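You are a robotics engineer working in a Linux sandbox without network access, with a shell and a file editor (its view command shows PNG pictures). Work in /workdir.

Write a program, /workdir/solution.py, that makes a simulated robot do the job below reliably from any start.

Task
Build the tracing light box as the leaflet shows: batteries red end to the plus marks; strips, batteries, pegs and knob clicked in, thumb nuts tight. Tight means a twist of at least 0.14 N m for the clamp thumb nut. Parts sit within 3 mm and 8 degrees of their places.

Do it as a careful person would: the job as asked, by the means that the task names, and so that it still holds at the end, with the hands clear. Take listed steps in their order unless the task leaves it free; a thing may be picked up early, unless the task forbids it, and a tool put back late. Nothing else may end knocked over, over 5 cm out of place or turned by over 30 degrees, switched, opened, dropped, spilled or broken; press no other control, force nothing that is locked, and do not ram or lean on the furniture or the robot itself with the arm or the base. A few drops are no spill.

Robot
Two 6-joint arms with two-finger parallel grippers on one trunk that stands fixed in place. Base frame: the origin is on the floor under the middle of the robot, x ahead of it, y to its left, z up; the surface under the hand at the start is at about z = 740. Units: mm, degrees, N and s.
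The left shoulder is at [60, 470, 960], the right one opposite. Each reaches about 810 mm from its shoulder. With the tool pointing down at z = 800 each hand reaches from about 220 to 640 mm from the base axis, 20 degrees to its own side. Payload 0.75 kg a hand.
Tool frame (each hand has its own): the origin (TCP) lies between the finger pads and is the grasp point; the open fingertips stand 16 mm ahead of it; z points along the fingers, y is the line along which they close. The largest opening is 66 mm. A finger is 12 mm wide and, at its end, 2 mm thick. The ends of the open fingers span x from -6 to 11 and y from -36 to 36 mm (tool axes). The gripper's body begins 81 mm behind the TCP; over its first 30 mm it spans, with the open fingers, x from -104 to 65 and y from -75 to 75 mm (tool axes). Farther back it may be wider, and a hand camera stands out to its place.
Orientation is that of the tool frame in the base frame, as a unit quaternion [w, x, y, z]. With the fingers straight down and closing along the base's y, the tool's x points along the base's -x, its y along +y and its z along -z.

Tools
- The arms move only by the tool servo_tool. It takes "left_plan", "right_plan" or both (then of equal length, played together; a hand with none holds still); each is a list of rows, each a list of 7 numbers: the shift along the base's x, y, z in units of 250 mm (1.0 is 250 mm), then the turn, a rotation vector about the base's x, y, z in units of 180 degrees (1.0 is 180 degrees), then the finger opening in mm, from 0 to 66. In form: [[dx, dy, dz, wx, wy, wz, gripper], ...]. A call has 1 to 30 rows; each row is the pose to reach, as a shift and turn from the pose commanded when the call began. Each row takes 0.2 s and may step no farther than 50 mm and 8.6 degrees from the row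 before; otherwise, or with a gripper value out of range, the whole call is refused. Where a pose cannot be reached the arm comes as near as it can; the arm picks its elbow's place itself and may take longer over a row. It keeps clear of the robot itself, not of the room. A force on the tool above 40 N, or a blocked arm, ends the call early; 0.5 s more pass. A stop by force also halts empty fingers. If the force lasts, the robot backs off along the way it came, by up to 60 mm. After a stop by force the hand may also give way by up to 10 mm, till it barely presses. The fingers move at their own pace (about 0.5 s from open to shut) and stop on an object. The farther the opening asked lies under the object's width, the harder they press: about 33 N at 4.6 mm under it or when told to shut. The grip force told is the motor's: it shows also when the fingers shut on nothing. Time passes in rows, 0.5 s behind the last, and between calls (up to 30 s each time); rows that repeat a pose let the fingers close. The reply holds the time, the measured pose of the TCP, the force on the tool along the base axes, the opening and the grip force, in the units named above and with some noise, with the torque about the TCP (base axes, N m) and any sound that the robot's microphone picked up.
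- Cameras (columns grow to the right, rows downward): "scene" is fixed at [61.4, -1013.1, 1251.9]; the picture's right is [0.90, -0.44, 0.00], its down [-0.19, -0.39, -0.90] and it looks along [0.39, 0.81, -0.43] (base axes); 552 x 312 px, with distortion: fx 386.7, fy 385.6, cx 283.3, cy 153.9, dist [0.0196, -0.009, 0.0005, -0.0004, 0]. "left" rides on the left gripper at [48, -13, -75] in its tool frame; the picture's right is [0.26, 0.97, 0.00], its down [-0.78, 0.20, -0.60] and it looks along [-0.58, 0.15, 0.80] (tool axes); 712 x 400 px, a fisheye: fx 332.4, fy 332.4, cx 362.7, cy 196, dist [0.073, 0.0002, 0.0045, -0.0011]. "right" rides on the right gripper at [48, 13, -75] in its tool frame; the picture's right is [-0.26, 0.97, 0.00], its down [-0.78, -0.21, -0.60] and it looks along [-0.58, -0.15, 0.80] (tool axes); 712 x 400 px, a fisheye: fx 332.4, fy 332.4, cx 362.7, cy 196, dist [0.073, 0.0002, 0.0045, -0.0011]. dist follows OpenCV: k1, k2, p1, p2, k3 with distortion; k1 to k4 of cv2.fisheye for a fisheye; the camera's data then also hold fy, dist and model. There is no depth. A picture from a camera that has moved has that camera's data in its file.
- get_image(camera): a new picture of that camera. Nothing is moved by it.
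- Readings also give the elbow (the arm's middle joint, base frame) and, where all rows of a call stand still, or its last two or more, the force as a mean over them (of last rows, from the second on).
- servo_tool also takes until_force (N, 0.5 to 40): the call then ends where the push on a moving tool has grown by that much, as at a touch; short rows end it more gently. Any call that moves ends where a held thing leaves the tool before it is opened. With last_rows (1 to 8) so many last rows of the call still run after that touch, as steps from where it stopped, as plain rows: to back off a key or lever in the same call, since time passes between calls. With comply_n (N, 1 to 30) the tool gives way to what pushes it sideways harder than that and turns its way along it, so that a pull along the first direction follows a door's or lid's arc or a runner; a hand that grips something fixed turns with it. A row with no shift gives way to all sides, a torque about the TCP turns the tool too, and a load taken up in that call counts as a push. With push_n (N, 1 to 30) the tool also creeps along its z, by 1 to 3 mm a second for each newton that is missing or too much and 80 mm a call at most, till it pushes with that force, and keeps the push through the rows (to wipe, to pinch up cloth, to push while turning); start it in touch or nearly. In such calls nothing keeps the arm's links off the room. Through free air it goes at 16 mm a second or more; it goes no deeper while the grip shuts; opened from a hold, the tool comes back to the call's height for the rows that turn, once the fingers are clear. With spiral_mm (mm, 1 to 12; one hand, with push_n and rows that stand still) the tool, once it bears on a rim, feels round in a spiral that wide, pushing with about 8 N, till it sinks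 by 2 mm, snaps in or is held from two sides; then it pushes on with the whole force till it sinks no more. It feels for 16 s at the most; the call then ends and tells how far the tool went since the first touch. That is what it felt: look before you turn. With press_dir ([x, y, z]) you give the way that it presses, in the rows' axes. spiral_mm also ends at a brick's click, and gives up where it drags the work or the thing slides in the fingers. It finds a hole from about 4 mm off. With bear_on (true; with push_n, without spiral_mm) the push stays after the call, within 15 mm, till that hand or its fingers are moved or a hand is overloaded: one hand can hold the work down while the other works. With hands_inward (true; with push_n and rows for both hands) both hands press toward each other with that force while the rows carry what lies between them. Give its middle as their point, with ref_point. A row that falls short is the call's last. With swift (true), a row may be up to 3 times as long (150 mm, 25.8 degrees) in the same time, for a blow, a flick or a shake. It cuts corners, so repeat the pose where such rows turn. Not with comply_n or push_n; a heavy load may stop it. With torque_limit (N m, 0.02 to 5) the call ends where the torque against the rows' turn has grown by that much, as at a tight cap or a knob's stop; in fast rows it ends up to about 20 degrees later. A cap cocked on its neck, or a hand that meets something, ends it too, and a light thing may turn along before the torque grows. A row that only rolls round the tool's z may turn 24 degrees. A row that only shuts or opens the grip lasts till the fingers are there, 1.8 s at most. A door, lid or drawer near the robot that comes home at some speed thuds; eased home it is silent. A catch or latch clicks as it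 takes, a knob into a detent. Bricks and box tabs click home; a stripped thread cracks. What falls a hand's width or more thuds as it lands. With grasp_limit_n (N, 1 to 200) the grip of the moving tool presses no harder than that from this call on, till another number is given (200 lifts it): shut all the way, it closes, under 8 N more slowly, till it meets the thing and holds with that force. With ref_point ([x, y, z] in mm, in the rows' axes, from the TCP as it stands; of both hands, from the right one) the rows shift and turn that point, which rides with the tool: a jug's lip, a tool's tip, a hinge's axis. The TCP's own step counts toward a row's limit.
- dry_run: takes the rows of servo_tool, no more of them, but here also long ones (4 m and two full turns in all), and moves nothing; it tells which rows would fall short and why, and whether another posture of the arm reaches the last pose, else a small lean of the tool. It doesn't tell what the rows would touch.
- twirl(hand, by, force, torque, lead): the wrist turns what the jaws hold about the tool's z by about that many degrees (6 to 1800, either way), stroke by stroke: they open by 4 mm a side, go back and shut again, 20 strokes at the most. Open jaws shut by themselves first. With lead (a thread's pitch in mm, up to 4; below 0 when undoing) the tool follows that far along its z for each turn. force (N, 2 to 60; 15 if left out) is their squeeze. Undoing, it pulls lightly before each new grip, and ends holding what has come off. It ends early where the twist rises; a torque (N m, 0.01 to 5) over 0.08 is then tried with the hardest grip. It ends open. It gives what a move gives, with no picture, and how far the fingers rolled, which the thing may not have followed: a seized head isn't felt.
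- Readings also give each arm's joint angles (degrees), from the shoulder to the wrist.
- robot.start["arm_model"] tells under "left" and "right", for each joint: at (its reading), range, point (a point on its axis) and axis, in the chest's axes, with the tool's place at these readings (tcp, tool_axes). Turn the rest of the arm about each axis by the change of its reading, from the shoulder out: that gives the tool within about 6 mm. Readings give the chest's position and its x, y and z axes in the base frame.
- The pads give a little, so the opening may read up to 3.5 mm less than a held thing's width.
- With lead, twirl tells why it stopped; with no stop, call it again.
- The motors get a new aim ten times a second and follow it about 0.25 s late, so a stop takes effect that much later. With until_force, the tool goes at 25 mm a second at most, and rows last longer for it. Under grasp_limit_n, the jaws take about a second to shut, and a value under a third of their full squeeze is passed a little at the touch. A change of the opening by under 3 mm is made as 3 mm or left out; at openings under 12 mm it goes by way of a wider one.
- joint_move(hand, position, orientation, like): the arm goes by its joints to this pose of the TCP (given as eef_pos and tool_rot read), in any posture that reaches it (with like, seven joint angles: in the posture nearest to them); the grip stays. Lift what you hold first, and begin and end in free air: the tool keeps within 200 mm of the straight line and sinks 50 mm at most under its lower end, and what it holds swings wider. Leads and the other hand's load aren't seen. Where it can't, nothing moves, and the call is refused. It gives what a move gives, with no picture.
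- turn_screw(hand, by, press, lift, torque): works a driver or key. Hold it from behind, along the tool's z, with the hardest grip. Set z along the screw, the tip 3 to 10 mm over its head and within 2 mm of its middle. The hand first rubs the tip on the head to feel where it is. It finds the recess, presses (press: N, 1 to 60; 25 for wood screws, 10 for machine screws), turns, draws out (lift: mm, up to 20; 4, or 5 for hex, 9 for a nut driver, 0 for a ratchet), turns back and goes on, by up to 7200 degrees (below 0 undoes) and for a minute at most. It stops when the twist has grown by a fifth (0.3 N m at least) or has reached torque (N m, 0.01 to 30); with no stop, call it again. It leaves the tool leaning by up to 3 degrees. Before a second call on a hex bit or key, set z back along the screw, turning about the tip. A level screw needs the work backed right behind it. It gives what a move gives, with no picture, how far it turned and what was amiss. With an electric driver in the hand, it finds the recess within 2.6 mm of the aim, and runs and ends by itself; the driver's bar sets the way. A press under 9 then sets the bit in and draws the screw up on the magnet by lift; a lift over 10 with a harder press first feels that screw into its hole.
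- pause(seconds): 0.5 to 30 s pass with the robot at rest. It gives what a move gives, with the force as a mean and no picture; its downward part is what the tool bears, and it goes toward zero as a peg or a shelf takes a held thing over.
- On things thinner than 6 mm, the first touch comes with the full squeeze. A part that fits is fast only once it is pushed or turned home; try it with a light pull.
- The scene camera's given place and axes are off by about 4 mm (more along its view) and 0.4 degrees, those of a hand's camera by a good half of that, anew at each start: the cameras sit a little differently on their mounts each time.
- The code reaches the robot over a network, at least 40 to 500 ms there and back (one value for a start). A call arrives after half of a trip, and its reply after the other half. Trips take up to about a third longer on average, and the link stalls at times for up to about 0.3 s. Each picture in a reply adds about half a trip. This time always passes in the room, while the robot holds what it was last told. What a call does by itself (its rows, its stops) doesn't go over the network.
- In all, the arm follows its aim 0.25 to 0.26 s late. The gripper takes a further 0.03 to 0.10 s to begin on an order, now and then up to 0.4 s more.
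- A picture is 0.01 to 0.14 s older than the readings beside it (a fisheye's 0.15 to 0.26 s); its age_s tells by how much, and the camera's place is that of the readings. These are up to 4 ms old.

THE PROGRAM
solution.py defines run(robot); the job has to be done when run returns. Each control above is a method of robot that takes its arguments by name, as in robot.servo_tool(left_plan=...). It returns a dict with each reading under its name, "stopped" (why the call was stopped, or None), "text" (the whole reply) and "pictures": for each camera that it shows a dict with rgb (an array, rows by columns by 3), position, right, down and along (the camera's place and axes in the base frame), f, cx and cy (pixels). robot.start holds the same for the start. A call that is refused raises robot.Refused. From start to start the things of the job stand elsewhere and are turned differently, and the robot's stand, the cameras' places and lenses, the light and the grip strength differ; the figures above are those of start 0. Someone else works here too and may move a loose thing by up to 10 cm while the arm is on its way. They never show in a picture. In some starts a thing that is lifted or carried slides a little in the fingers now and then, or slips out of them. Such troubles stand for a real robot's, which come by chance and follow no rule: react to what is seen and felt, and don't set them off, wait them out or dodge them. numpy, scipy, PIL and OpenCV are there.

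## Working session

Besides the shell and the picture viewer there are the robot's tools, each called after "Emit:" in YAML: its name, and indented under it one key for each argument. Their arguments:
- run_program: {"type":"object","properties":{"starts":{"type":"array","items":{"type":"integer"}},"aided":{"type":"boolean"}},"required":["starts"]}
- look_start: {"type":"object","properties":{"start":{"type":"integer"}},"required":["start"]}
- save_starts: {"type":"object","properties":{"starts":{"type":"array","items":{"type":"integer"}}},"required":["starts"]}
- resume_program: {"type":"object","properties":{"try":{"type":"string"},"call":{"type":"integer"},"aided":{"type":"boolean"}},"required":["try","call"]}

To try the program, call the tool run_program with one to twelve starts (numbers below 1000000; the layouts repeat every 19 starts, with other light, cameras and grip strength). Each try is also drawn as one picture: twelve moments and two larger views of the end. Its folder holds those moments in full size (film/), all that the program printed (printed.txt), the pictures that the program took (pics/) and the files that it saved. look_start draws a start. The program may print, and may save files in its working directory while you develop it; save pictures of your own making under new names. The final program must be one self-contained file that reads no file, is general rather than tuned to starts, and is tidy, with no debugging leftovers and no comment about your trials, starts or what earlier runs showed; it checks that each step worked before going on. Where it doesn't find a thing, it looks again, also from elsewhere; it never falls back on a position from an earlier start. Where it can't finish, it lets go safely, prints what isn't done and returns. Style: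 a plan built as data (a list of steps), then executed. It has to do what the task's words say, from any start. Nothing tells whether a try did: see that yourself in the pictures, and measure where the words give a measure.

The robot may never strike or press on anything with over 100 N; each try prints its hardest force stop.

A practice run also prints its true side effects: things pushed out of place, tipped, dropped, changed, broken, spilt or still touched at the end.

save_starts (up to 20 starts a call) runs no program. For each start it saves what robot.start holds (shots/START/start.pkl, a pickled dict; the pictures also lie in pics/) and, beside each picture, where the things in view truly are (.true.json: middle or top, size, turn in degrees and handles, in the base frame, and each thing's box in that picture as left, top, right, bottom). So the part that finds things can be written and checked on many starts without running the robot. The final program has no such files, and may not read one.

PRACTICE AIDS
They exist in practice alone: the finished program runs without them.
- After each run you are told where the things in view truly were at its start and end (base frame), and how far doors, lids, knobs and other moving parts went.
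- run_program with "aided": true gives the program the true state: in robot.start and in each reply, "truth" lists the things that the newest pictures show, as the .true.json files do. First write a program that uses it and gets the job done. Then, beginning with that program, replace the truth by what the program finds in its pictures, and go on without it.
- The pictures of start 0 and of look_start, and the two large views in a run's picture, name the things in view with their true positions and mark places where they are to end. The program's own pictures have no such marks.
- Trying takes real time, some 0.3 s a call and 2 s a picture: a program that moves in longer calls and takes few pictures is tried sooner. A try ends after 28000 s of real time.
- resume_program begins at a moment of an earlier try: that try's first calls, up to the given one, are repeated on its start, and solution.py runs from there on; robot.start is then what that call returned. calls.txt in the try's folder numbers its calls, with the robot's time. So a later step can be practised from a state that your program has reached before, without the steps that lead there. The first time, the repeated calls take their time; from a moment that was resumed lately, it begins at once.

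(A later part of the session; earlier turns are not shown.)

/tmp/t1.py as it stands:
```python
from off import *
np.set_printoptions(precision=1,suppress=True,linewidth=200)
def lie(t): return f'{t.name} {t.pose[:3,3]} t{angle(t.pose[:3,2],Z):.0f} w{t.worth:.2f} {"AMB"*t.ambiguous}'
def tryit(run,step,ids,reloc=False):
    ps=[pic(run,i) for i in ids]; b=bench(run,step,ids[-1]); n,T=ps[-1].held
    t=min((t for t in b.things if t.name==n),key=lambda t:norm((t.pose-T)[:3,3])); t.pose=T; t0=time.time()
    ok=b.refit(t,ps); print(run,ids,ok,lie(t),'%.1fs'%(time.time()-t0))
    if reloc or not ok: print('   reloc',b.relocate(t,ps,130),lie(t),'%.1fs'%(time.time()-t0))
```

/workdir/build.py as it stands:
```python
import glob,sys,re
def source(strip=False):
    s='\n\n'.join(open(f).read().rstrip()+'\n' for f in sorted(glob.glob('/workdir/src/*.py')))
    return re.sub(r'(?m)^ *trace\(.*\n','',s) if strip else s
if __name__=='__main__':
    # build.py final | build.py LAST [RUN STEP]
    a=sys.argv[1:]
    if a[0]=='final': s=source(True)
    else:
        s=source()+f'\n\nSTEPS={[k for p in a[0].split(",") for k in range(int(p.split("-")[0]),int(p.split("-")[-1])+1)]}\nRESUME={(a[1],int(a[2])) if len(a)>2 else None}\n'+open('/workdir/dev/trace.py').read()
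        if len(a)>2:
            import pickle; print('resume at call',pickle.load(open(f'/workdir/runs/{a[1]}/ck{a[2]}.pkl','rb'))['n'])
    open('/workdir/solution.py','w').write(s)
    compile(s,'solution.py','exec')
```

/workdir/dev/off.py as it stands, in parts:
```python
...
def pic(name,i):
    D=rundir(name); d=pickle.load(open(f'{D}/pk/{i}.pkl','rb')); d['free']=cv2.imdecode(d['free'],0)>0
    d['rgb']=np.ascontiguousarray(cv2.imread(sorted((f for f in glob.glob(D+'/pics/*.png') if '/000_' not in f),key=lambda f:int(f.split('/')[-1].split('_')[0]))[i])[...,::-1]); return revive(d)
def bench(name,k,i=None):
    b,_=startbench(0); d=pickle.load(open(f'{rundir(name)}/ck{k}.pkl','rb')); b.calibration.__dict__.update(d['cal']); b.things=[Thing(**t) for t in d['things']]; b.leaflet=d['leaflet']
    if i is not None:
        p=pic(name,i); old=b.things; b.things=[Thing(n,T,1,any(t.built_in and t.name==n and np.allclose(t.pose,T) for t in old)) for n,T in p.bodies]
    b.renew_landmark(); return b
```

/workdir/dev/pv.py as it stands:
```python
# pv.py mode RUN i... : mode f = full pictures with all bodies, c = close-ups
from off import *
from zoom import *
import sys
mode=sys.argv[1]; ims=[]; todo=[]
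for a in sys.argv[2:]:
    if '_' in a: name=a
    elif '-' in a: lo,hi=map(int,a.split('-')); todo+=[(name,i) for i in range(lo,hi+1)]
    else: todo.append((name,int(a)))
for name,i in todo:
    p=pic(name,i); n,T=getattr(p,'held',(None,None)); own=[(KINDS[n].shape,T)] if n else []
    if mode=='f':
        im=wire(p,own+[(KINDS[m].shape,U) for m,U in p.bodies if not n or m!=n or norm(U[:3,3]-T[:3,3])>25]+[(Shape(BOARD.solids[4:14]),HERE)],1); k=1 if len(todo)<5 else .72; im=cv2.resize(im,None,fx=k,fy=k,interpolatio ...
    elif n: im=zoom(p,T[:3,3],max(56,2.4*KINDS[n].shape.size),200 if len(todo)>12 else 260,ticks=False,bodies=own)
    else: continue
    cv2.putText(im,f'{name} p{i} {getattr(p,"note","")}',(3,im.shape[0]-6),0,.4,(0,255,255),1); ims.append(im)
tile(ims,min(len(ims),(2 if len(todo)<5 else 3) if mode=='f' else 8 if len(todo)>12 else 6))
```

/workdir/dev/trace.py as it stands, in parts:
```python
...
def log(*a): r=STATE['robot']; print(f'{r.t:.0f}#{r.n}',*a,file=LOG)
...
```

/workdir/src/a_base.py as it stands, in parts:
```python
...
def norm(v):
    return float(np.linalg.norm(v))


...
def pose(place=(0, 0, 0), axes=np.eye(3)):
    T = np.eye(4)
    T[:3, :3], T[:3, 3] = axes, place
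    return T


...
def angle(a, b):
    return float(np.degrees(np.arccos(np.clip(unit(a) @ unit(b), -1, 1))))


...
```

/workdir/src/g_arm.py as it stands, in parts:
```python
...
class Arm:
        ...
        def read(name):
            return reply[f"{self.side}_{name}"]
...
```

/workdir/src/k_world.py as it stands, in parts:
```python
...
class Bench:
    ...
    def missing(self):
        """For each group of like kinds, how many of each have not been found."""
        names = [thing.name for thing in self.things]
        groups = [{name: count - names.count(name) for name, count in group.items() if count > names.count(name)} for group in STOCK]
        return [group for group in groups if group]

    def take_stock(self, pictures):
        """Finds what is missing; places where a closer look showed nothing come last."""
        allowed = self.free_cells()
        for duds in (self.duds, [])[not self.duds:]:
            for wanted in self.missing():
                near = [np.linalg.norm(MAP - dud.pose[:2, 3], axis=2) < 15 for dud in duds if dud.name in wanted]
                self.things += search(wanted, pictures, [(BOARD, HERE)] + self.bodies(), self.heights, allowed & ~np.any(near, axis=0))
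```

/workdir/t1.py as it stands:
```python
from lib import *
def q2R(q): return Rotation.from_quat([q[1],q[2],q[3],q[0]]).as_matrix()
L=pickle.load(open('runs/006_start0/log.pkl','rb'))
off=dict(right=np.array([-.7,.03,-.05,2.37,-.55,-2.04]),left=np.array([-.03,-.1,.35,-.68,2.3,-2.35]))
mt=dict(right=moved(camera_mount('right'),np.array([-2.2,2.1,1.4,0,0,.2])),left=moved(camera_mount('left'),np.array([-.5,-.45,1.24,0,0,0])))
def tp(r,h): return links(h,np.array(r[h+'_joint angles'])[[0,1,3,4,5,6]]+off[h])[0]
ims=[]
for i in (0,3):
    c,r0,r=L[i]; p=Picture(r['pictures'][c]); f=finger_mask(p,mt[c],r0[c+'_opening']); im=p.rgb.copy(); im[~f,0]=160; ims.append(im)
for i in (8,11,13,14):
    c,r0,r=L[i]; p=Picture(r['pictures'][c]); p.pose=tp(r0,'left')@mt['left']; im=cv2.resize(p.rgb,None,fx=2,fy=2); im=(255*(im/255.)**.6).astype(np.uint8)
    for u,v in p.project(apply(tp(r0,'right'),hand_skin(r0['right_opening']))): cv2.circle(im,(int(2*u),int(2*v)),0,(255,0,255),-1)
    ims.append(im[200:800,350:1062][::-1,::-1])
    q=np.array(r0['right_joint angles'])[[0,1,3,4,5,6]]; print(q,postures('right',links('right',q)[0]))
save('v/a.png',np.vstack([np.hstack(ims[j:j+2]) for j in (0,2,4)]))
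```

```bash
cd /workdir && ls /tmp/*.py; cat /tmp/t7.py; cat dev/off.py; cat dev/sum.py; df -h /workdir | tail -1; du -sh runs
```

```text
/tmp/_all.py
/tmp/a.py
/tmp/e.py
/tmp/s.py
/tmp/s2.py
/tmp/t1.py
/tmp/t10.py
/tmp/t11.py
/tmp/t12.py
/tmp/t13.py
/tmp/t14.py
/tmp/t2.py
/tmp/t3.py
/tmp/t4.py
/tmp/t5.py
/tmp/t6.py
/tmp/t7.py
/tmp/t8.py
/tmp/t9.py
exec(open('/tmp/t1.py').read())
import sys
for run in sys.argv[1:]:
    b=bench(run,0); ps=[pic(run,i) for i in range(10)]; ref=bench(run,1); b.leaflet=ref.leaflet
    b.things=[t for t in ref.things if 'peg' not in t.name or t.name=='peg bar']
    t0=time.time(); b.take_stock(ps); print(run,'%.0fs'%(time.time()-t0),b.missing()); print('   new',[lie(t) for t in b.things if t.name in('flat peg','round peg')]); print('   old',[lie(t) for t in ref.things if t.name in('flat peg','round peg')])
from lib import *
from types import SimpleNamespace as NS
import glob,os
def trace(*a): pass
import lib; lib.trace=trace
def startbench(s):
    r=pickle.load(open(f'/workdir/shots/{s}/start.pkl','rb')); b=Builder(NS(start=r,get_image=lambda camera:r)); b.park=lambda *a:None; return b,b.find_board()
def rundir(name): return glob.glob(f'/workdir/runs/{name.replace("_","*_start")}')[0]
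def pic(name,i):
    D=rundir(name); d=pickle.load(open(f'{D}/pk/{i}.pkl','rb')); d['free']=cv2.imdecode(d['free'],0)>0
    d['rgb']=np.ascontiguousarray(cv2.imread(sorted((f for f in glob.glob(D+'/pics/*.png') if '/000_' not in f),key=lambda f:int(f.split('/')[-1].split('_')[0]))[i])[...,::-1]); return revive(d)
def bench(name,k,i=None):
    b,_=startbench(0); d=pickle.load(open(f'{rundir(name)}/ck{k}.pkl','rb')); b.calibration.__dict__.update(d['cal']); b.things=[Thing(**t) for t in d['things']]; b.leaflet=d['leaflet']
    if i is not None:
        p=pic(name,i); old=b.things; b.things=[Thing(n,T,1,any(t.built_in and t.name==n and np.allclose(t.pose,T) for t in old)) for n,T in p.bodies]
    b.renew_landmark(); return b
# sum.py RUN : troubles and step times
import sys,glob,re
for d in sorted(glob.glob(f'/workdir/runs/{sys.argv[1]}*')):
    L=open(d+'/log.txt').read().split('\n'); out=[]; cur=None; ts=[]
    for l in L:
        m=re.match(r'(\d+)#(\d+) (.*)',l)
        if not m: continue
        t,r=int(m[1]),m[3]
        if r.startswith('====='): cur=r.split()[1]; ts.append((cur,t))
        elif re.match('TROUBLE|REFUSED|NOREG|astray|Traceback|relocate',r) or 'SLID' in r or ' LAY' in r or r.startswith('  >') and 'snap' not in r and 'twist' not in r and 'torque' not in r:
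            k=r[:60] if r[0] in 'TR ' else 'LAY' if ' LAY' in r else 'SLID' if 'SLID' in r else r.split()[0]
            if out and out[-1][:2]==[cur,k]: out[-1][2]+=1
            else: out.append([cur,k,1,t])
    print(d.split('/')[-1],' '.join(f'{a}:{t2-t1}' for (a,t1),(b,t2) in zip(ts,ts[1:]+[('',t)])))
    print('   ',' | '.join(f'{c}@{t} {k.strip()}'+(f' x{n}' if n>1 else '') for c,k,n,t in out)[:int(sys.argv[2]) if len(sys.argv)>2 else 900])
/dev/vda        252G  4.2G   77G   6% /
2.7G	runs
```

```bash
cd /workdir && cat dev/lib.py 2>/dev/null | head -30; cat > /tmp/t15.py <<'EOF'
exec(open('/tmp/t1.py').read())
import sys
for run in sys.argv[1:]:
    b=bench(run,0); ps=[pic(run,i) for i in range(10)]; ref=bench(run,1); b.leaflet=ref.leaflet; b.things=[]
    t0=time.time(); b.take_stock(ps); print(run,'%.0fs'%(time.time()-t0),b.missing(),'old missing',ref.missing())
    for t in b.things:
        same=[o for o in ref.things if o.name==t.name and norm((o.pose-t.pose)[:3,3])<5 and angle(o.pose[:3,2],t.pose[:3,2])<20]
        if not same or abs(same[0].worth-t.worth)>0.15: print('   new',lie(t),'| old',[lie(o) for o in ref.things if norm((o.pose-t.pose)[:3,3])<25])
EOF
(./py /tmp/t15.py 026_50 026_51 026_54 > /tmp/o1 2>&1 &) ; ./py /tmp/t15.py 026_55 026_56 > /tmp/o2 2>&1; sleep 45; cat /tmp/o1 /tmp/o2
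```

```text
026_50 25s [] old missing []
026_51 22s [] old missing []
026_54 15s [] old missing []
   new nut [-211.8   89.1    6.1] t180 w1.30  | old ['nut [-211.5   89.2    6.3] t1 w1.18 ']
   new nut [-211.9  -74.1    6.5] t1 w0.90  | old ['nut [-211.8  -74.3    6.7] t1 w1.15 ']
026_55 21s [] old missing []
026_56 20s [] old missing []
   new nut [-185.1   93.9    6. ] t0 w1.46  | old ['nut [-184.9   94.5    6.1] t1 w1.22 ']
```

```bash
cd /workdir && python build.py 0-23 && cp -r src bak/src_029
```

```text
(no output)
```

Emit:
run_program:
  starts: [53,57,58,59,61,62]

```text
start 53: the program ran to its end; ended at 1440 s after 605 calls; force stops 0; side effects: lbox nut is still touched; picture: runs/029_start53/film.png
truly, at the start (base frame, mm): diffuser panel middle [540.0, 334.0, 765.0], turned -96.0 degrees; peg bar middle [385.0, 315.0, 761.0], turned -90.0 degrees; scale bar middle [325.0, 315.0, 761.0], turned -90.0 degrees; battery middle [448.0, -258.0, 756.0], turned 69.0 degrees; battery middle [596.0, -373.0, 747.0], turned 91.0 degrees; battery middle [543.0, -388.0, 747.0], turned -25.0 degrees; battery middle [344.0, -313.0, 756.0], turned -64.0 degrees; led strip middle [512.0, -284.0, 755.0], turned 179.0 degrees; led strip middle [395.0, -198.0, 755.0], turned -86.0 degrees; led strip middle [530.0, -215.0, 755.0], turned -90.0 degrees; led strip middle [419.0, -344.0, 752.0], turned -41.0 degrees; led strip middle [600.0, -265.0, 755.0], turned 71.0 degrees; clamp thumb nut middle [427.0, 228.0, 755.0], turned 179.0 degrees; clamp thumb nut middle [377.0, 115.0, 755.0], turned -90.0 degrees; clamp thumb nut middle [390.0, 71.0, 755.0], turned -128.0 degrees; clamp thumb nut middle [291.0, -49.0, 755.0], turned -3.0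 degrees
truly, at the end (base frame, mm): diffuser panel middle [364.0, -72.0, 800.0], turned 172.0 degrees; peg bar middle [353.0, -139.0, 811.0], turned 172.0 degrees; scale bar middle [373.0, -5.0, 787.0], turned 172.0 degrees; battery middle [220.0, -117.0, 794.0], turned 172.0 degrees; battery middle [225.0, -88.0, 789.0], turned 172.0 degrees; battery middle [229.0, -58.0, 784.0], turned 172.0 degrees; battery middle [233.0, -29.0, 779.0], turned 171.0 degrees; clamp thumb nut middle [548.0, 16.0, 755.0], turned -20.0 degrees; clamp thumb nut middle [549.0, 13.0, 811.0], turned 170.0 degrees; clamp thumb nut middle [335.0, 92.0, 755.0], turned -146.0 degrees; clamp thumb nut middle [259.0, -107.0, 790.0], turned 88.0 degrees; flat peg middle [282.0, 201.0, 753.0], turned 155.0 degrees; flat peg middle [317.0, 201.0, 753.0], turned 52.0 degrees; light box project board middle [417.0, 53.0, 749.0], turned -91.0 degrees; light box case middle [321.0, -68.0, 786.0], turned 172.0 degrees; light box leaflet middle [787.0, 49.0, 873.0], turned -87.0 degrees
FAILED 14 screw on thumb nut 1 the nut does not go into its place

start 57: the program ran to its end; ended at 2238 s after 870 calls; force stops 0; side effects: none; picture: runs/029_start57/film.png
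truly, at the start (base frame, mm): diffuser panel middle [536.0, 243.0, 762.0], turned -112.0 degrees; peg bar middle [385.0, 165.0, 761.0], turned -90.0 degrees; scale bar middle [325.0, 165.0, 761.0], turned -90.0 degrees; battery middle [655.0, -322.0, 747.0], turned -88.0 degrees; battery middle [606.0, -543.0, 747.0], turned -150.0 degrees; battery middle [448.0, -410.0, 756.0], turned 8.0 degrees; battery middle [369.0, -367.0, 756.0], turned 151.0 degrees; led strip middle [530.0, -285.0, 755.0], turned -90.0 degrees; led strip middle [337.0, -272.0, 755.0], turned -70.0 degrees; led strip middle [511.0, -399.0, 755.0], turned 155.0 degrees; led strip middle [598.0, -438.0, 755.0], turned -135.0 degrees; led strip middle [376.0, -533.0, 746.0], turned 178.0 degrees; clamp thumb nut middle [286.0, 34.0, 755.0], turned 92.0 degrees; clamp thumb nut middle [545.0, 77.0, 755.0], turned -93.0 degrees; clamp thumb nut middle [399.0, 16.0, 755.0], turned -85.0 degrees; clamp thumb nut middle [398.0, -118.0, 755.0], turned 130.0 degrees
truly, at the end (base frame, mm): diffuser panel middle [504.0, -70.0, 787.0], turned -91.0 degrees; peg bar middle [573.0, -72.0, 786.0], turned -91.0 degrees; scale bar middle [434.0, -69.0, 786.0], turned -91.0 degrees; battery middle [474.0, -204.0, 770.0], turned -92.0 degrees; battery middle [564.0, -206.0, 770.0], turned -92.0 degrees; battery middle [504.0, -205.0, 770.0], turned -91.0 degrees; battery middle [534.0, -205.0, 770.0], turned -91.0 degrees; clamp thumb nut middle [433.0, -146.0, 796.0], turned 173.0 degrees; clamp thumb nut middle [574.0, 7.0, 796.0], turned -13.0 degrees; clamp thumb nut middle [436.0, 10.0, 796.0], turned 43.0 degrees; clamp thumb nut middle [571.0, -149.0, 796.0], turned -118.0 degrees; flat peg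 middle [572.0, -112.0, 792.0], turned 89.0 degrees; round peg middle [573.0, -72.0, 792.0], turned -63.0 degrees; flat peg middle [574.0, -32.0, 792.0], turned 89.0 degrees; dimmer knob middle [441.0, -203.0, 773.0], turned 19.0 degrees; light box project board middle [443.0, -108.0, 749.0], turned -91.0 degrees
done

start 58: the program ran to its end; ended at 2691 s after 1038 calls; force stops 0; side effects: none; picture: runs/029_start58/film.png
truly, at the start (base frame, mm): diffuser panel middle [515.0, 215.0, 765.0], turned -90.0 degrees; peg bar middle [385.0, 215.0, 761.0], turned -90.0 degrees; scale bar middle [325.0, 215.0, 761.0], turned -90.0 degrees; battery middle [437.0, -309.0, 756.0], turned 114.0 degrees; battery middle [358.0, -199.0, 756.0], turned 163.0 degrees; battery middle [320.0, -290.0, 756.0], turned -24.0 degrees; battery middle [440.0, -479.0, 747.0], turned -133.0 degrees; led strip middle [485.0, -207.0, 755.0], turned -90.0 degrees; led strip middle [550.0, -297.0, 755.0], turned -136.0 degrees; led strip middle [527.0, -519.0, 746.0], turned -164.0 degrees; led strip middle [555.0, -413.0, 755.0], turned 154.0 degrees; led strip middle [630.0, -367.0, 746.0], turned 93.0 degrees; clamp thumb nut middle [346.0, 96.0, 755.0], turned -172.0 degrees; clamp thumb nut middle [290.0, 143.0, 755.0], turned -5.0 degrees; clamp thumb nut middle [355.0, -44.0, 755.0], turned -76.0 degrees; clamp thumb nut middle [300.0, -82.0, 755.0], turned 23.0 degrees
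truly, at the end (base frame, mm): diffuser panel middle [505.0, -15.0, 787.0], turned -91.0 degrees; peg bar middle [574.0, -16.0, 786.0], turned -91.0 degrees; scale bar middle [436.0, -14.0, 786.0], turned -91.0 degrees; battery middle [507.0, -150.0, 770.0], turned -91.0 degrees; battery middle [477.0, -149.0, 770.0], turned -92.0 degrees; battery middle [567.0, -151.0, 770.0], turned -91.0 degrees; clamp thumb nut middle [575.0, 62.0, 796.0], turned -29.0 degrees; clamp thumb nut middle [437.0, 64.0, 796.0], turned 77.0 degrees; clamp thumb nut middle [573.0, -94.0, 796.0], turned 19.0 degrees; clamp thumb nut middle [435.0, -92.0, 796.0], turned 123.0 degrees; round peg middle [574.0, -16.0, 793.0], turned -108.0 degrees; flat peg middle [575.0, 24.0, 793.0], turned 89.0 degrees; dimmer knob middle [444.0, -149.0, 773.0], turned 145.0 degrees
done

start 59: the program ran to its end; ended at 2194 s after 880 calls; force stops 0; side effects: none; picture: runs/029_start59/film.png
truly, at the start (base frame, mm): diffuser panel middle [565.0, 297.0, 761.0], turned 0.0 degrees; peg bar middle [435.0, 215.0, 761.0], turned -90.0 degrees; scale bar middle [375.0, 215.0, 761.0], turned -90.0 degrees; battery middle [389.0, -177.0, 756.0], turned -8.0 degrees; battery middle [543.0, -206.0, 756.0], turned 176.0 degrees; battery middle [448.0, -439.0, 752.0], turned -57.0 degrees; battery middle [436.0, -269.0, 756.0], turned 30.0 degrees; led strip middle [535.0, -436.0, 746.0], turned 88.0 degrees; led strip middle [575.0, -326.0, 755.0], turned 37.0 degrees; led strip middle [642.0, -341.0, 755.0], turned -169.0 degrees; led strip middle [500.0, -327.0, 755.0], turned 3.0 degrees; led strip middle [660.0, -436.0, 746.0], turned 16.0 degrees; clamp thumb nut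 middle [349.0, 33.0, 755.0], turned -73.0 degrees; clamp thumb nut middle [436.0, 88.0, 755.0], turned -148.0 degrees; clamp thumb nut middle [427.0, -40.0, 755.0], turned -90.0 degrees; clamp thumb nut middle [427.0, -95.0, 755.0], turned -90.0 degrees
truly, at the end (base frame, mm): diffuser panel middle [562.0, -25.0, 787.0], turned -94.0 degrees; peg bar middle [631.0, -30.0, 786.0], turned -94.0 degrees; scale bar middle [493.0, -20.0, 786.0], turned -94.0 degrees; battery middle [586.0, -162.0, 770.0], turned -94.0 degrees; battery middle [616.0, -164.0, 770.0], turned -94.0 degrees; battery middle [556.0, -160.0, 770.0], turned -94.0 degrees; battery middle [526.0, -158.0, 770.0], turned -94.0 degrees; clamp thumb nut middle [498.0, 58.0, 796.0], turned -32.0 degrees; clamp thumb nut middle [636.0, 48.0, 796.0], turned -93.0 degrees; clamp thumb nut middle [625.0, -108.0, 796.0], turned -29.0 degrees; clamp thumb nut middle [487.0, -98.0, 796.0], turned -23.0 degrees; flat peg middle [634.0, 10.0, 793.0], turned 86.0 degrees; flat peg middle [628.0, -69.0, 793.0], turned 86.0 degrees; dimmer knob middle [493.0, -156.0, 773.0], turned -104.0 degrees
done

start 61: the program ran to its end; ended at 2278 s after 920 calls; force stops 0; side effects: none; picture: runs/029_start61/film.png
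truly, at the start (base frame, mm): diffuser panel middle [565.0, 265.0, 765.0], turned -90.0 degrees; peg bar middle [435.0, 265.0, 761.0], turned -90.0 degrees; scale bar middle [375.0, 265.0, 761.0], turned -90.0 degrees; battery middle [621.0, -393.0, 751.0], turned -90.0 degrees; battery middle [696.0, -310.0, 747.0], turned 95.0 degrees; battery middle [565.0, -304.0, 756.0], turned -42.0 degrees; battery middle [353.0, -349.0, 756.0], turned -142.0 degrees; led strip middle [532.0, -182.0, 755.0], turned 101.0 degrees; led strip middle [410.0, -307.0, 755.0], turned -90.0 degrees; led strip middle [514.0, -441.0, 746.0], turned 107.0 degrees; led strip middle [489.0, -296.0, 755.0], turned -172.0 degrees; led strip middle [583.0, -240.0, 755.0], turned -96.0 degrees; clamp thumb nut middle [427.0, 120.0, 755.0], turned -90.0 degrees; clamp thumb nut middle [448.0, 61.0, 755.0], turned -66.0 degrees; clamp thumb nut middle [427.0, 10.0, 755.0], turned -90.0 degrees; clamp thumb nut middle [338.0, -256.0, 755.0], turned 103.0 degrees
truly, at the end (base frame, mm): diffuser panel middle [552.0, 27.0, 787.0], turned -95.0 degrees; peg bar middle [620.0, 22.0, 786.0], turned -95.0 degrees; scale bar middle [483.0, 33.0, 786.0], turned -94.0 degrees; battery middle [515.0, -105.0, 770.0], turned -96.0 degrees; battery middle [544.0, -107.0, 770.0], turned -96.0 degrees; battery middle [604.0, -112.0, 770.0], turned -95.0 degrees; battery middle [574.0, -110.0, 770.0], turned -95.0 degrees; clamp thumb nut middle [476.0, -45.0, 796.0], turned -15.0 degrees; clamp thumb nut middle [626.0, 100.0, 796.0], turned 8.0 degrees; clamp thumb nut middle [614.0, -55.0, 796.0], turned -30.0 degrees; clamp thumb nut middle [489.0, 111.0, 796.0], turned 70.0 degrees; flat peg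 middle [624.0, 61.0, 793.0], turned -96.0 degrees; flat peg middle [616.0, -18.0, 793.0], turned 85.0 degrees; dimmer knob middle [482.0, -102.0, 773.0], turned -56.0 degrees
done

start 62: the program ran to its end; ended at 2025 s after 797 calls; force stops 0; side effects: none; picture: runs/029_start62/film.png
truly, at the start (base frame, mm): diffuser panel middle [499.0, 216.0, 765.0], turned 83.0 degrees; peg bar middle [385.0, 165.0, 761.0], turned -90.0 degrees; scale bar middle [325.0, 165.0, 761.0], turned -90.0 degrees; battery middle [306.0, -417.0, 756.0], turned 71.0 degrees; battery middle [623.0, -502.0, 747.0], turned 68.0 degrees; battery middle [547.0, -276.0, 756.0], turned -4.0 degrees; battery middle [529.0, -551.0, 747.0], turned -15.0 degrees; led strip middle [493.0, -414.0, 755.0], turned -91.0 degrees; led strip middle [616.0, -354.0, 755.0], turned 72.0 degrees; led strip middle [473.0, -366.0, 755.0], turned -111.0 degrees; led strip middle [338.0, -528.0, 746.0], turned -38.0 degrees; led strip middle [530.0, -445.0, 755.0], turned -90.0 degrees; clamp thumb nut middle [382.0, -31.0, 755.0], turned -106.0 degrees; clamp thumb nut middle [298.0, -69.0, 755.0], turned -33.0 degrees; clamp thumb nut middle [619.0, -90.0, 749.0], turned -142.0 degrees; clamp thumb nut middle [288.0, -245.0, 755.0], turned 79.0 degrees
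truly, at the end (base frame, mm): diffuser panel middle [496.0, -68.0, 787.0], turned 87.0 degrees; peg bar middle [566.0, -72.0, 786.0], turned -93.0 degrees; scale bar middle [428.0, -65.0, 786.0], turned -93.0 degrees; battery middle [464.0, -202.0, 770.0], turned -93.0 degrees; battery middle [494.0, -203.0, 770.0], turned -94.0 degrees; battery middle [524.0, -205.0, 770.0], turned -94.0 degrees; battery middle [554.0, -207.0, 771.0], turned -93.0 degrees; clamp thumb nut middle [562.0, -150.0, 796.0], turned -24.0 degrees; clamp thumb nut middle [424.0, -143.0, 796.0], turned 123.0 degrees; clamp thumb nut middle [432.0, 13.0, 796.0], turned 95.0 degrees; clamp thumb nut middle [570.0, 6.0, 796.0], turned -29.0 degrees; flat peg middle [568.0, -32.0, 793.0], turned 88.0 degrees; flat peg middle [564.0, -112.0, 792.0], turned 88.0 degrees; dimmer knob middle [431.0, -200.0, 773.0], turned -65.0 degrees; light box project board middle [435.0, -105.0, 749.0], turned -93.0 degrees; light box case middle [495.0, -111.0, 773.0], turned -93.0 degrees
done
```

```bash
cd /workdir && python dev/sum.py 029 900; ./lg 029_53 13 15 | cut -c1-200 | head -90
```

```text
029_start53 0:44 1:94 2:56 3:51 4:42 5:44 6:73 7:84 8:82 9:81 10:88 11:34 12:57 13:30 14:580
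    2@150 relocate | 3@199 NOREG | 6@331 LAY | 7@404 LAY | 8@488 LAY | 9@570 LAY | 10@651 LAY | 11@745 NOREG | 14@887 astray x5 | 14@977 TROUBLE the nut does not go into its place | 14@984 > heard: thud stopped in row 22 (left hand): the held thin | 14@985 TROUBLE the nut slipped out of the fingers | 14@1004 relocate | 14@1010 NOREG | 14@1010 relocate | 14@1019 NOREG | 14@1019 relocate x2 | 14@1032 TROUBLE the nut is not where it was | 14@1054 > stopped in row 6 (left hand): the held thing left the to | 14@1055 TROUBLE the nut slipped out of the fingers | 14@1073 relocate | 14@1187 NOREG | 14@1187 TROUBLE the nut does not sit in its place | 14@1192 NOREG x2 | 14@1197 relocate | 14@1207 NOREG | 14@1207 relocate | 14@1214 NOREG | 14@1214 relocate x2 | 14@1223 TROUBLE the nut is not where it was | 14@1285 astray x5 | 14@1440 TROUBLE the nut does not go into its place
029_start57 0:47 1:106 2:41 3:43 4:63 5:44 6:45 7:51 8:57 9:49 10:67 11:139 12:76 13:58 14:182 15:214 16:193 17:252 18:144 19:104 20:122 21:101 22:34 23:0
    10@568 SLID | 11@623 NOREG | 11@644 TROUBLE the fingers missed the panel | 11@693 NOREG | 11@704 > stopped in row 6 (left hand): the held thing left the to | 11@705 TROUBLE the panel slipped out of the fingers | 11@716 relocate | 11@720 NOREG | 12@774 TROUBLE the fingers missed the scale bar | 17@1498 > stopped in row 7 (left hand): the held thing left the to | 17@1498 TROUBLE the nut slipped out of the fingers | 17@1550 SLID | 17@1550 astray | 18@1727 LAY x2 | 18@1754 SLID | 19@1871 LAY | 20@1975 LAY | 20@2030 SLID x2 | 20@2052 astray | 20@2084 SLID | 21@2097 LAY
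029_start58 0:48 1:159 2:41 3:42 4:54 5:47 6:50 7:63 8:44 9:107 10:387 11:38 12:38 13:34 14:211 15:270 16:281 17:191 18:76 19:278 20:153 21:39 22:34 23:0
    1@157 NOREG x3 | 6@400 NOREG | 9@548 LAY | 10@655 TROUBLE the strip cannot be taken | 10@667 NOREG x2 | 10@697 TROUBLE the strip cannot be taken | 10@727 NOREG | 10@737 TROUBLE the strip cannot be taken | 10@767 NOREG x4 | 10@840 TROUBLE the strip cannot be taken | 10@868 NOREG | 10@878 TROUBLE the strip cannot be taken | 10@909 NOREG | 10@918 LAY | 10@944 NOREG | 10@974 SLID | 11@1052 NOREG | 15@1565 > stopped in row 5 (left hand): the held thing left the to x2 | 16@1655 > stopped in row 6 (right hand): the held thing left the t | 16@1656 TROUBLE the nut slipped out of the fingers | 16@1666 relocate | 16@1697 > stopped in row 5 (right hand): the held thing left the t | 16@1698 TROUBLE the nut slipped out of the fingers | 16@1708 relocate | 16@1741 astray | 19@2181 LAY | 19@2220 relocate | 19@2283 SLID | 19@2295 astray x2 | 19@2392 TROUBLE the flat peg does not sit in its place | 20@2459
029_start59 0:45 1:122 2:51 3:51 4:37 5:64 6:51 7:47 8:48 9:213 10:140 11:40 12:37 13:52 14:182 15:223 16:185 17:194 18:88 19:129 20:99 21:42 22:49 23:0
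    8@491 SLID | 9@516 TROUBLE the strip cannot be taken | 9@524 NOREG | 9@529 LAY | 9@535 relocate | 9@542 LAY | 9@570 SLID | 9@589 TROUBLE the strip cannot be taken x2 | 9@613 LAY | 9@619 NOREG | 9@639 SLID | 9@651 LAY | 9@714 SLID | 10@729 LAY | 10@764 SLID | 10@784 LAY | 10@853 SLID | 18@1782 LAY | 19@1870 LAY | 19@1910 relocate x4 | 20@1999 LAY
029_start61 0:48 1:124 2:54 3:43 4:53 5:44 6:87 7:122 8:60 9:105 10:45 11:41 12:256 13:33 14:189 15:185 16:206 17:221 18:102 19:70 20:94 21:42 22:48 23:0
    0@12 NOREG | 2@180 relocate | 6@366 LAY | 7@453 LAY x2 | 7@532 relocate | 9@635 LAY x2 | 11@794 NOREG | 12@887 astray x4 | 12@1004 SLID | 12@1004 astray | 12@1006 TROUBLE the scale bar does not go into its place | 12@1037 > stopped in row 6 (left hand): the held thing left the to | 12@1038 TROUBLE the scale bar slipped out of the fingers | 12@1048 relocate | 17@1710 > stopped in row 5 (right hand): the held thing left the t | 17@1711 TROUBLE the nut slipped out of the fingers | 18@1916 LAY | 20@2088 LAY
029_start62 0:47 1:101 2:47 3:41 4:45 5:42 6:51 7:42 8:42 9:50 10:57 11:37 12:77 13:43 14:172 15:257 16:183 17:272 18:112 19:98 20:122 21:49 22:32 23:0
    3@215 SLID | 6@342 SLID | 10@531 SLID | 11@573 NOREG | 11@586 SLID | 12@658 SLID | 12@658 astray | 15@905 > right hand out of reach, approached as far as the arm ca | 15@1108 > stopped in row 4 (left hand): the held thing left the to | 17@1334 LAY | 17@1348 relocate | 17@1365 LAY | 18@1606 LAY x2 | 18@1670 SLID | 19@1718 LAY | 20@1816 LAY
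830#394 ===== 13 put the peg bar on the far studs
830#394 move peg bar [-119.8 225.1 12.1] t1 w1.31 left c3.4 tilt5/5 w20 j33/33 tip[0. 63.9 -1. ]
835#396 refit peg bar [-119.1 225. 12.1] t1 w1.44 p86 m0.61
839#398 miss [0.2 -0.1 -1.2]
846#402 held 0.77 [-0.6 0.1 0.5 -0.3 -0.2 0. ] p87 m0.55 o 19.2
850#404 feel 0 [-0.2 0.5 7.2] F0 19.2
852#405 feel 0 [-0.7 -0.2 -0.2] F-1 19.2
852#406 held 0.76 [-0.1 -0. -0. -0.4 -0.2 0.1] p88 m0.54 o 19.2
860#412 inspect [0.9 -0.1 0.2] w1.44 f0.81 p89 m0.53
860#412 ===== 14 screw on thumb nut 1
860#412 move nut [-213.9 -139.3 6.2] t1 w1.34 left c3.3 tilt26/25 w20.6 j34/34 tip[0. -1.1 -0.8]
866#414 refit nut [-213.7 -139. 6.2] t1 w1.39 p90 m0.66
870#416 miss [-0.7 0.2 -0.1]
878#420 held 0.53 [0.3 -0.1 -0.1 0. 4.6 -0. ] p91 m0.69 o 18.7
882#422 feel 0 [-0.6 -0.5 5.6] F3 18.7
887#423 feel 3 [-0.9 -0.2 5.6] F-1 18.5
887#424 held 0.67 [0.7 -0.1 -0.3 -0. 2.7 0. ] p92 m0.66 o 18.5
887#424 astray [1.6 6.7 2.7]
890#426 held 0.66 [0.1 -0. -0.2 0. -0.5 -0. ] p93 m0.66 o 18.5
893#428 feel 0 [-1.1 -1. 5.8] F4 18.5
899#429 feel 3 [-1.3 -1.2 5.8] F1 18.5
905#430 feel 4 [-1. -1. 5.5] F4 18.5
905#431 held 0.68 [0.2 -0. -0.5 0.1 2.2 -0.1] p94 m0.66 o 18.5
905#431 astray [2.1 7. 2.4]
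907#433 held 0.69 [-0.1 -0. 0.1 -0. -0.8 0. ] p95 m0.65 o 18.5
911#435 feel 0 [-1.9 -0.7 6.1] F6 18.5
917#436 feel 3 [-2. -0.8 5.9] F3 18.5
923#437 feel 4 [-1.8 -0.8 5.7] F6 18.5
928#438 feel 5 [-1.3 -1. 5.6] F7 18.5
928#439 held 0.68 [0. 0. -0.5 0.1 1.7 -0.1] p96 m0.66 o 18.5
928#439 astray [1.9 6.8 2.3]
931#441 held 0.70 [0.1 -0. -0.2 0. -0.4 -0. ] p97 m0.67 o 18.5
934#443 feel 0 [-1.9 -0.5 6.3] F6 18.5
940#444 feel 3 [-1.8 -0.6 6.2] F4 18.5
946#445 feel 4 [-1.9 -0.6 6.1] F4 18.5
952#446 feel 5 [-1.8 -0.6 5.5] F5 18.5
952#447 held 0.65 [0.1 0. -0.8 0. 1.5 -0. ] p98 m0.67 o 18.5
952#447 astray [2.2 7. 2.2]
954#449 held 0.68 [0. -0. -0. 0. -0.9 -0. ] p99 m0.65 o 18.5
958#451 feel 0 [-1.6 -0.4 6.1] F9 18.5
964#452 feel 3 [-1.8 -0.6 6.2] F5 18.5
969#453 feel 4 [-1.8 -0.6 6.1] F3 18.5
975#454 feel 5 [-1.5 -0.8 5.8] F5 18.5
975#455 held 0.62 [0.1 -0. -0.6 0. 1.7 -0. ] p100 m0.67 o 18.5
975#455 astray [2.2 7. 2.1]
977#456 TROUBLE the nut does not go into its place
979#458 held 0.60 [0.1 -0. -0. -0.2 -4.6 0.2] p101 m0.32 o 18.5
984#459 > heard: thud stopped in row 22 (left hand): the held thing left the tool; the commanded pose is now the measured one
985#460 TROUBLE the nut slipped out of the fingers
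1004#468 refit nut [-195.1 -158.7 6.4] t0 w-0.04 AMB p102 m0.32
1004#468 relocate nut [-211.4 -207.4 10.4] t89 w-0.04 AMB p102 m0.32 True
1004#468 refit nut [-211.4 -207.4 10.4] t89 w0.66 AMB p102 m0.32
1010#470 NOREG p103 0.07 n1075
1010#470 refit nut [-211.4 -207.4 10.4] t89 w0.18 AMB p103 m0.07
1010#470 relocate nut [-211.4 -207.4 10.4] t89 w0.18 AMB p103 m0.07 False
1019#473 NOREG p104 0.30 n1557
1019#473 refit nut [-211.4 -207.4 10.4] t89 w0.11 p104 m0.30
1019#473 relocate nut [-211.4 -207.4 10.4] t89 w0.11 p104 m0.30 False
1032#476 refit nut [-211.4 -207.4 10.4] t89 w-0.05 AMB p105 m0.41
1032#476 relocate nut [-211.4 -207.4 10.4] t89 w-0.05 AMB p105 m0.41 False
1032#476 TROUBLE the nut is not where it was
1032#476 move nut [-77.9 137.9 5.9] t0 w1.38 left c4.1 tilt25/25 w20.6 j34/34 tip[0. 1.1 -0.8]
1046#480 refit nut [-77.4 138.2 6.4] t0 w1.13 p106 m0.64
1051#482 miss [-0.1 0.3 1.1]
1054#484 > stopped in row 6 (left hand): the held thing left the tool; the commanded pose is now the measured one
1055#485 TROUBLE the nut slipped out of the fingers
1064#492 refit nut [-79.1 138.4 6.1] t0 w1.53 AMB p107 m0.51
1069#494 refit nut [-78.9 138.4 5.6] t1 w1.55 p108 m0.66
1069#494 move nut [-78.9 138.4 5.6] t1 w1.55 left c4.5 tilt35/35 w20.6 j34/34 tip[0. 1.4 -0.5]
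1073#496 refit nut [-78.9 138.4 5.6] t1 w0.69 p109 m0.75
1073#496 relocate nut [-78.9 138.4 5.6] t1 w0.69 p109 m0.75 False
1077#498 refit nut [-79.3 138.5 6.2] t2 w0.73 p110 m0.69
1086#501 refit nut [-79.3 138.5 6.2] t2 w0.85 p111 m0.57
1091#503 refit nut [-79.2 138.5 6.2] t1 w1.06 p112 m0.53
1100#506 miss [-0.2 -0. -0.1]
1115#511 held 0.55 [-0.6 0.2 1.5 0. 3.9 0. ] p113 m0.50 o 19.7
1119#513 feel 0 [0.8 0.4 2.7] F1 19.7
1125#514 feel 3 [-3.2 3. -7.2] F-2 19.7
1131#515 feel 3 [-0.8 -0.1 -16.6] F-2 19.7
1137#516 feel 3 [0.6 1.8 -25.3] F-1 19.7
1143#517 feel 3 [-0.1 0.6 -33.2] F-1 19.7
1148#518 feel 3 [-0.6 -1.6 -40.3] F-2 19.7
1154#519 feel 3 [2.2 -3.3 -42.8] F1 19.7
1160#520 feel 3 [0.4 1.2 -42.9] F2 19.7
1160#521 held 0.00 [0. 0. 0. -0. -0. 0.] p114 m0.43 o 19.7
1160#521 first turn 0
1168#527 inspect [0.9 4. 1.9] w0.26 f0.12 p115 m0.41
1179#530 inspect [0.9 2.3 0.7] w-0.22 f0.04 p116 m0.32
1187#533 NOREG p117 0.23 n1001
1187#533 inspect [0.9 2.4 1.6] w-0.34 f0.04 p117 m0.23
```

View /workdir/runs/029_start53/film.png

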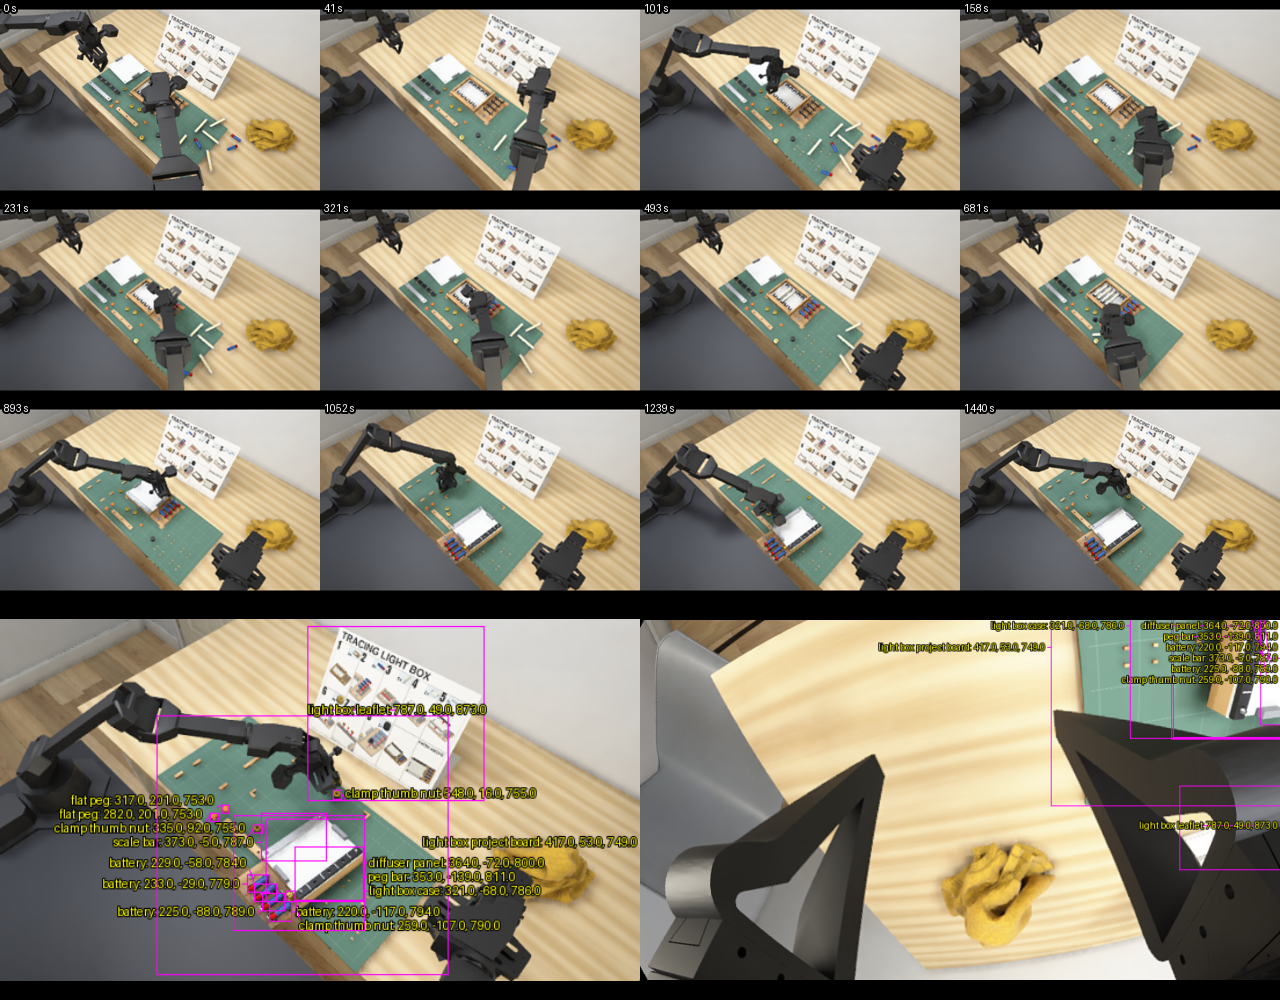

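```bash
cd /workdir && ./py dev/pv.py c 029_53 91,92,93,100,101,102 >/dev/null; cat > /tmp/t16.py <<'EOF'
import glob,re
for d in sorted(glob.glob('/workdir/runs/02[2-9]*')):
    try: L=open(d+'/log.txt').read().split('\n')
    except: continue
    cur=0; buf=[]
    for l in L:
        m=re.match(r'(\d+)#(\d+) (.*)',l)
        if not m: continue
        r=m[3]
        if r.startswith('====='): cur=int(r.split()[1])
        if 14<=cur<=17:
            if r.startswith('feel'): last=re.sub(r' +',' ',r)
            if r.startswith('astray'): print(d[-11:],cur,m[1],last,'|',re.sub(r' +',' ',r))
EOF
python /tmp/t16.py | head -60
```

```text
023_start20 15 1468 feel 1 [ 3.8 -0.1 6.9] F3 18.7 | astray [3.4 7.1 0.2]
023_start20 15 1480 feel 1 [ 3. -0.1 7.1] F1 18.7 | astray [2.9 7.2 0.2]
023_start20 15 1500 feel 2 [ 2.3 -0.8 7.2] F1 18.7 | astray [2.3 7.3 0.8]
023_start20 15 1512 feel 1 [ 4.2 -1.4 7.1] F1 18.7 | astray [4.3 7.3 0.9]
023_start20 15 1525 feel 1 [3.8 0.8 7. ] F2 18.7 | astray [3.5 7.3 1.2]
023_start20 17 2023 feel 1 [1.1 0.3 3.1] F0 18.4 | astray [1.9 5. 3. ]
023_start24 17 1303 feel 1 [1.2 0.3 4.7] F-2 18.5 | astray [2.3 4.8 2.5]
025_start41 15 1282 feel 3 [-0.9 -0.2 4.4] F2 18.7 | astray [1.6 5.2 1.3]
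025_start41 16 1484 feel 3 [1.2 2.3 5.3] F2 18.7 | astray [3.8 5.7 1.3]
029_start53 14 887 feel 3 [-0.9 -0.2 5.6] F-1 18.5 | astray [1.6 6.7 2.7]
029_start53 14 905 feel 4 [-1. -1. 5.5] F4 18.5 | astray [2.1 7. 2.4]
029_start53 14 928 feel 5 [-1.3 -1. 5.6] F7 18.5 | astray [1.9 6.8 2.3]
029_start53 14 952 feel 5 [-1.8 -0.6 5.5] F5 18.5 | astray [2.2 7. 2.2]
029_start53 14 975 feel 5 [-1.5 -0.8 5.8] F5 18.5 | astray [2.2 7. 2.1]
029_start53 14 1285 feel 3 [ 2.4 -1.5 -30.4] F1 19.4 | astray [ 2.8 -30.3 0.2]
029_start53 14 1322 feel 3 [ 3. -1.5 -30.9] F1 18.7 | astray [ 2.7 -31.3 0.2]
029_start53 14 1358 feel 3 [ 0.5 -1.7 -30.1] F3 18.7 | astray [ 1.6 -29.9 0.9]
029_start53 14 1394 feel 3 [ 3. -3.9 -31.1] F2 18.7 | astray [ 4.6 -31.1 0.2]
029_start53 14 1436 feel 3 [ 2.6 -0.1 -31.1] F3 18.5 | astray [ 2.1 -31.2 0.3]
029_start57 17 1550 feel 3 [ 0.6 -0.4 1.3] F5 18.3 | astray [8.3 3.1 3.9]
029_start58 16 1741 feel 3 [-0. -0.9 3.6] F1 18.7 | astray [1.6 4.4 1.6]Traceback (most recent call last):
  File "/workdir/dev/pv.py", line 9, in <module>
    else: todo.append((name,int(a)))
                            ~~~^^^
ValueError: invalid literal for int() with base 10: '91,92,93,100,101,102'
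```

View /workdir/v/a.png

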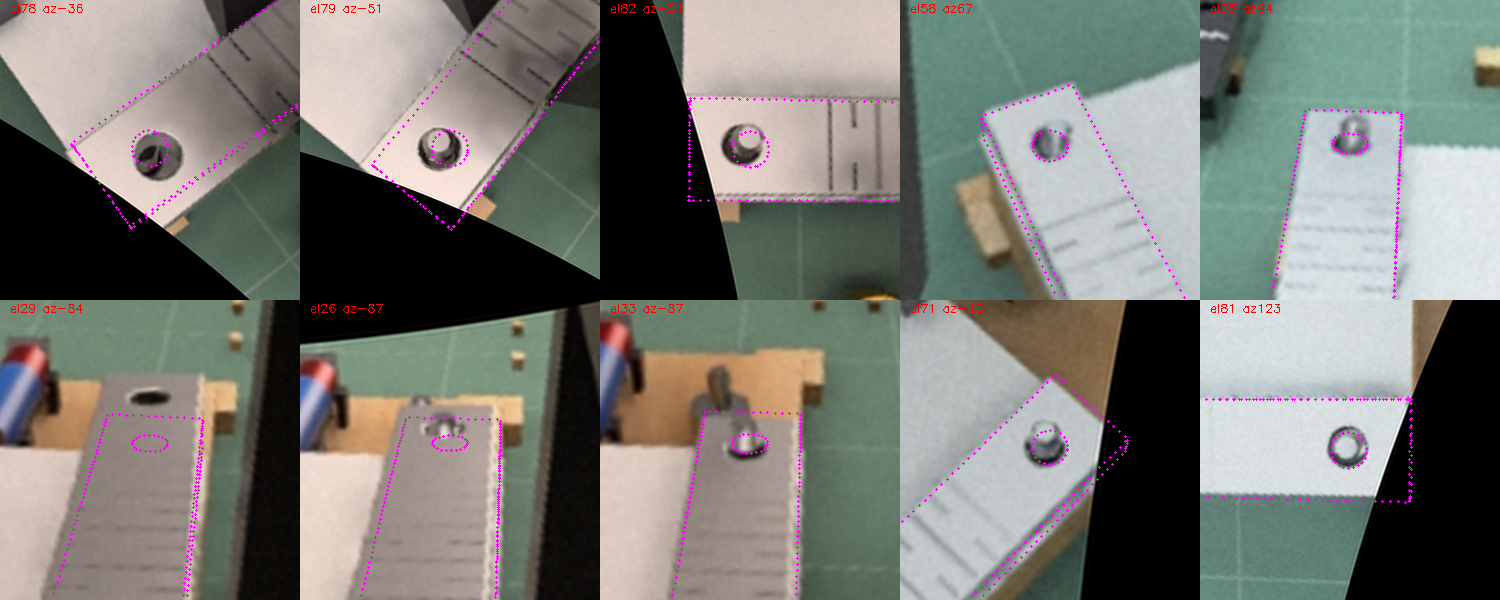

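```bash
cd /workdir && cat dev/pv.py | head -30; ./py dev/pv.py c 029_53 91 92 93 100 101 102
```

```text
# pv.py mode RUN i... : mode f = full pictures with all bodies, c = close-ups
from off import *
from zoom import *
import sys
mode=sys.argv[1]; ims=[]; todo=[]
for a in sys.argv[2:]:
    if '_' in a: name=a
    elif '-' in a: lo,hi=map(int,a.split('-')); todo+=[(name,i) for i in range(lo,hi+1)]
    else: todo.append((name,int(a)))
for name,i in todo:
    p=pic(name,i); n,T=getattr(p,'held',(None,None)); own=[(KINDS[n].shape,T)] if n else []
    if mode=='f':
        im=wire(p,own+[(KINDS[m].shape,U) for m,U in p.bodies if not n or m!=n or norm(U[:3,3]-T[:3,3])>25]+[(Shape(BOARD.solids[4:14]),HERE)],1); k=1 if len(todo)<5 else .72; im=cv2.resize(im,None,fx=k,fy=k,interpolation=cv2.INTER_AREA)
    elif n: im=zoom(p,T[:3,3],max(56,2.4*KINDS[n].shape.size),200 if len(todo)>12 else 260,ticks=False,bodies=own)
    else: continue
    cv2.putText(im,f'{name} p{i} {getattr(p,"note","")}',(3,im.shape[0]-6),0,.4,(0,255,255),1); ims.append(im)
tile(ims,min(len(ims),(2 if len(todo)<5 else 3) if mode=='f' else 8 if len(todo)>12 else 6))
```

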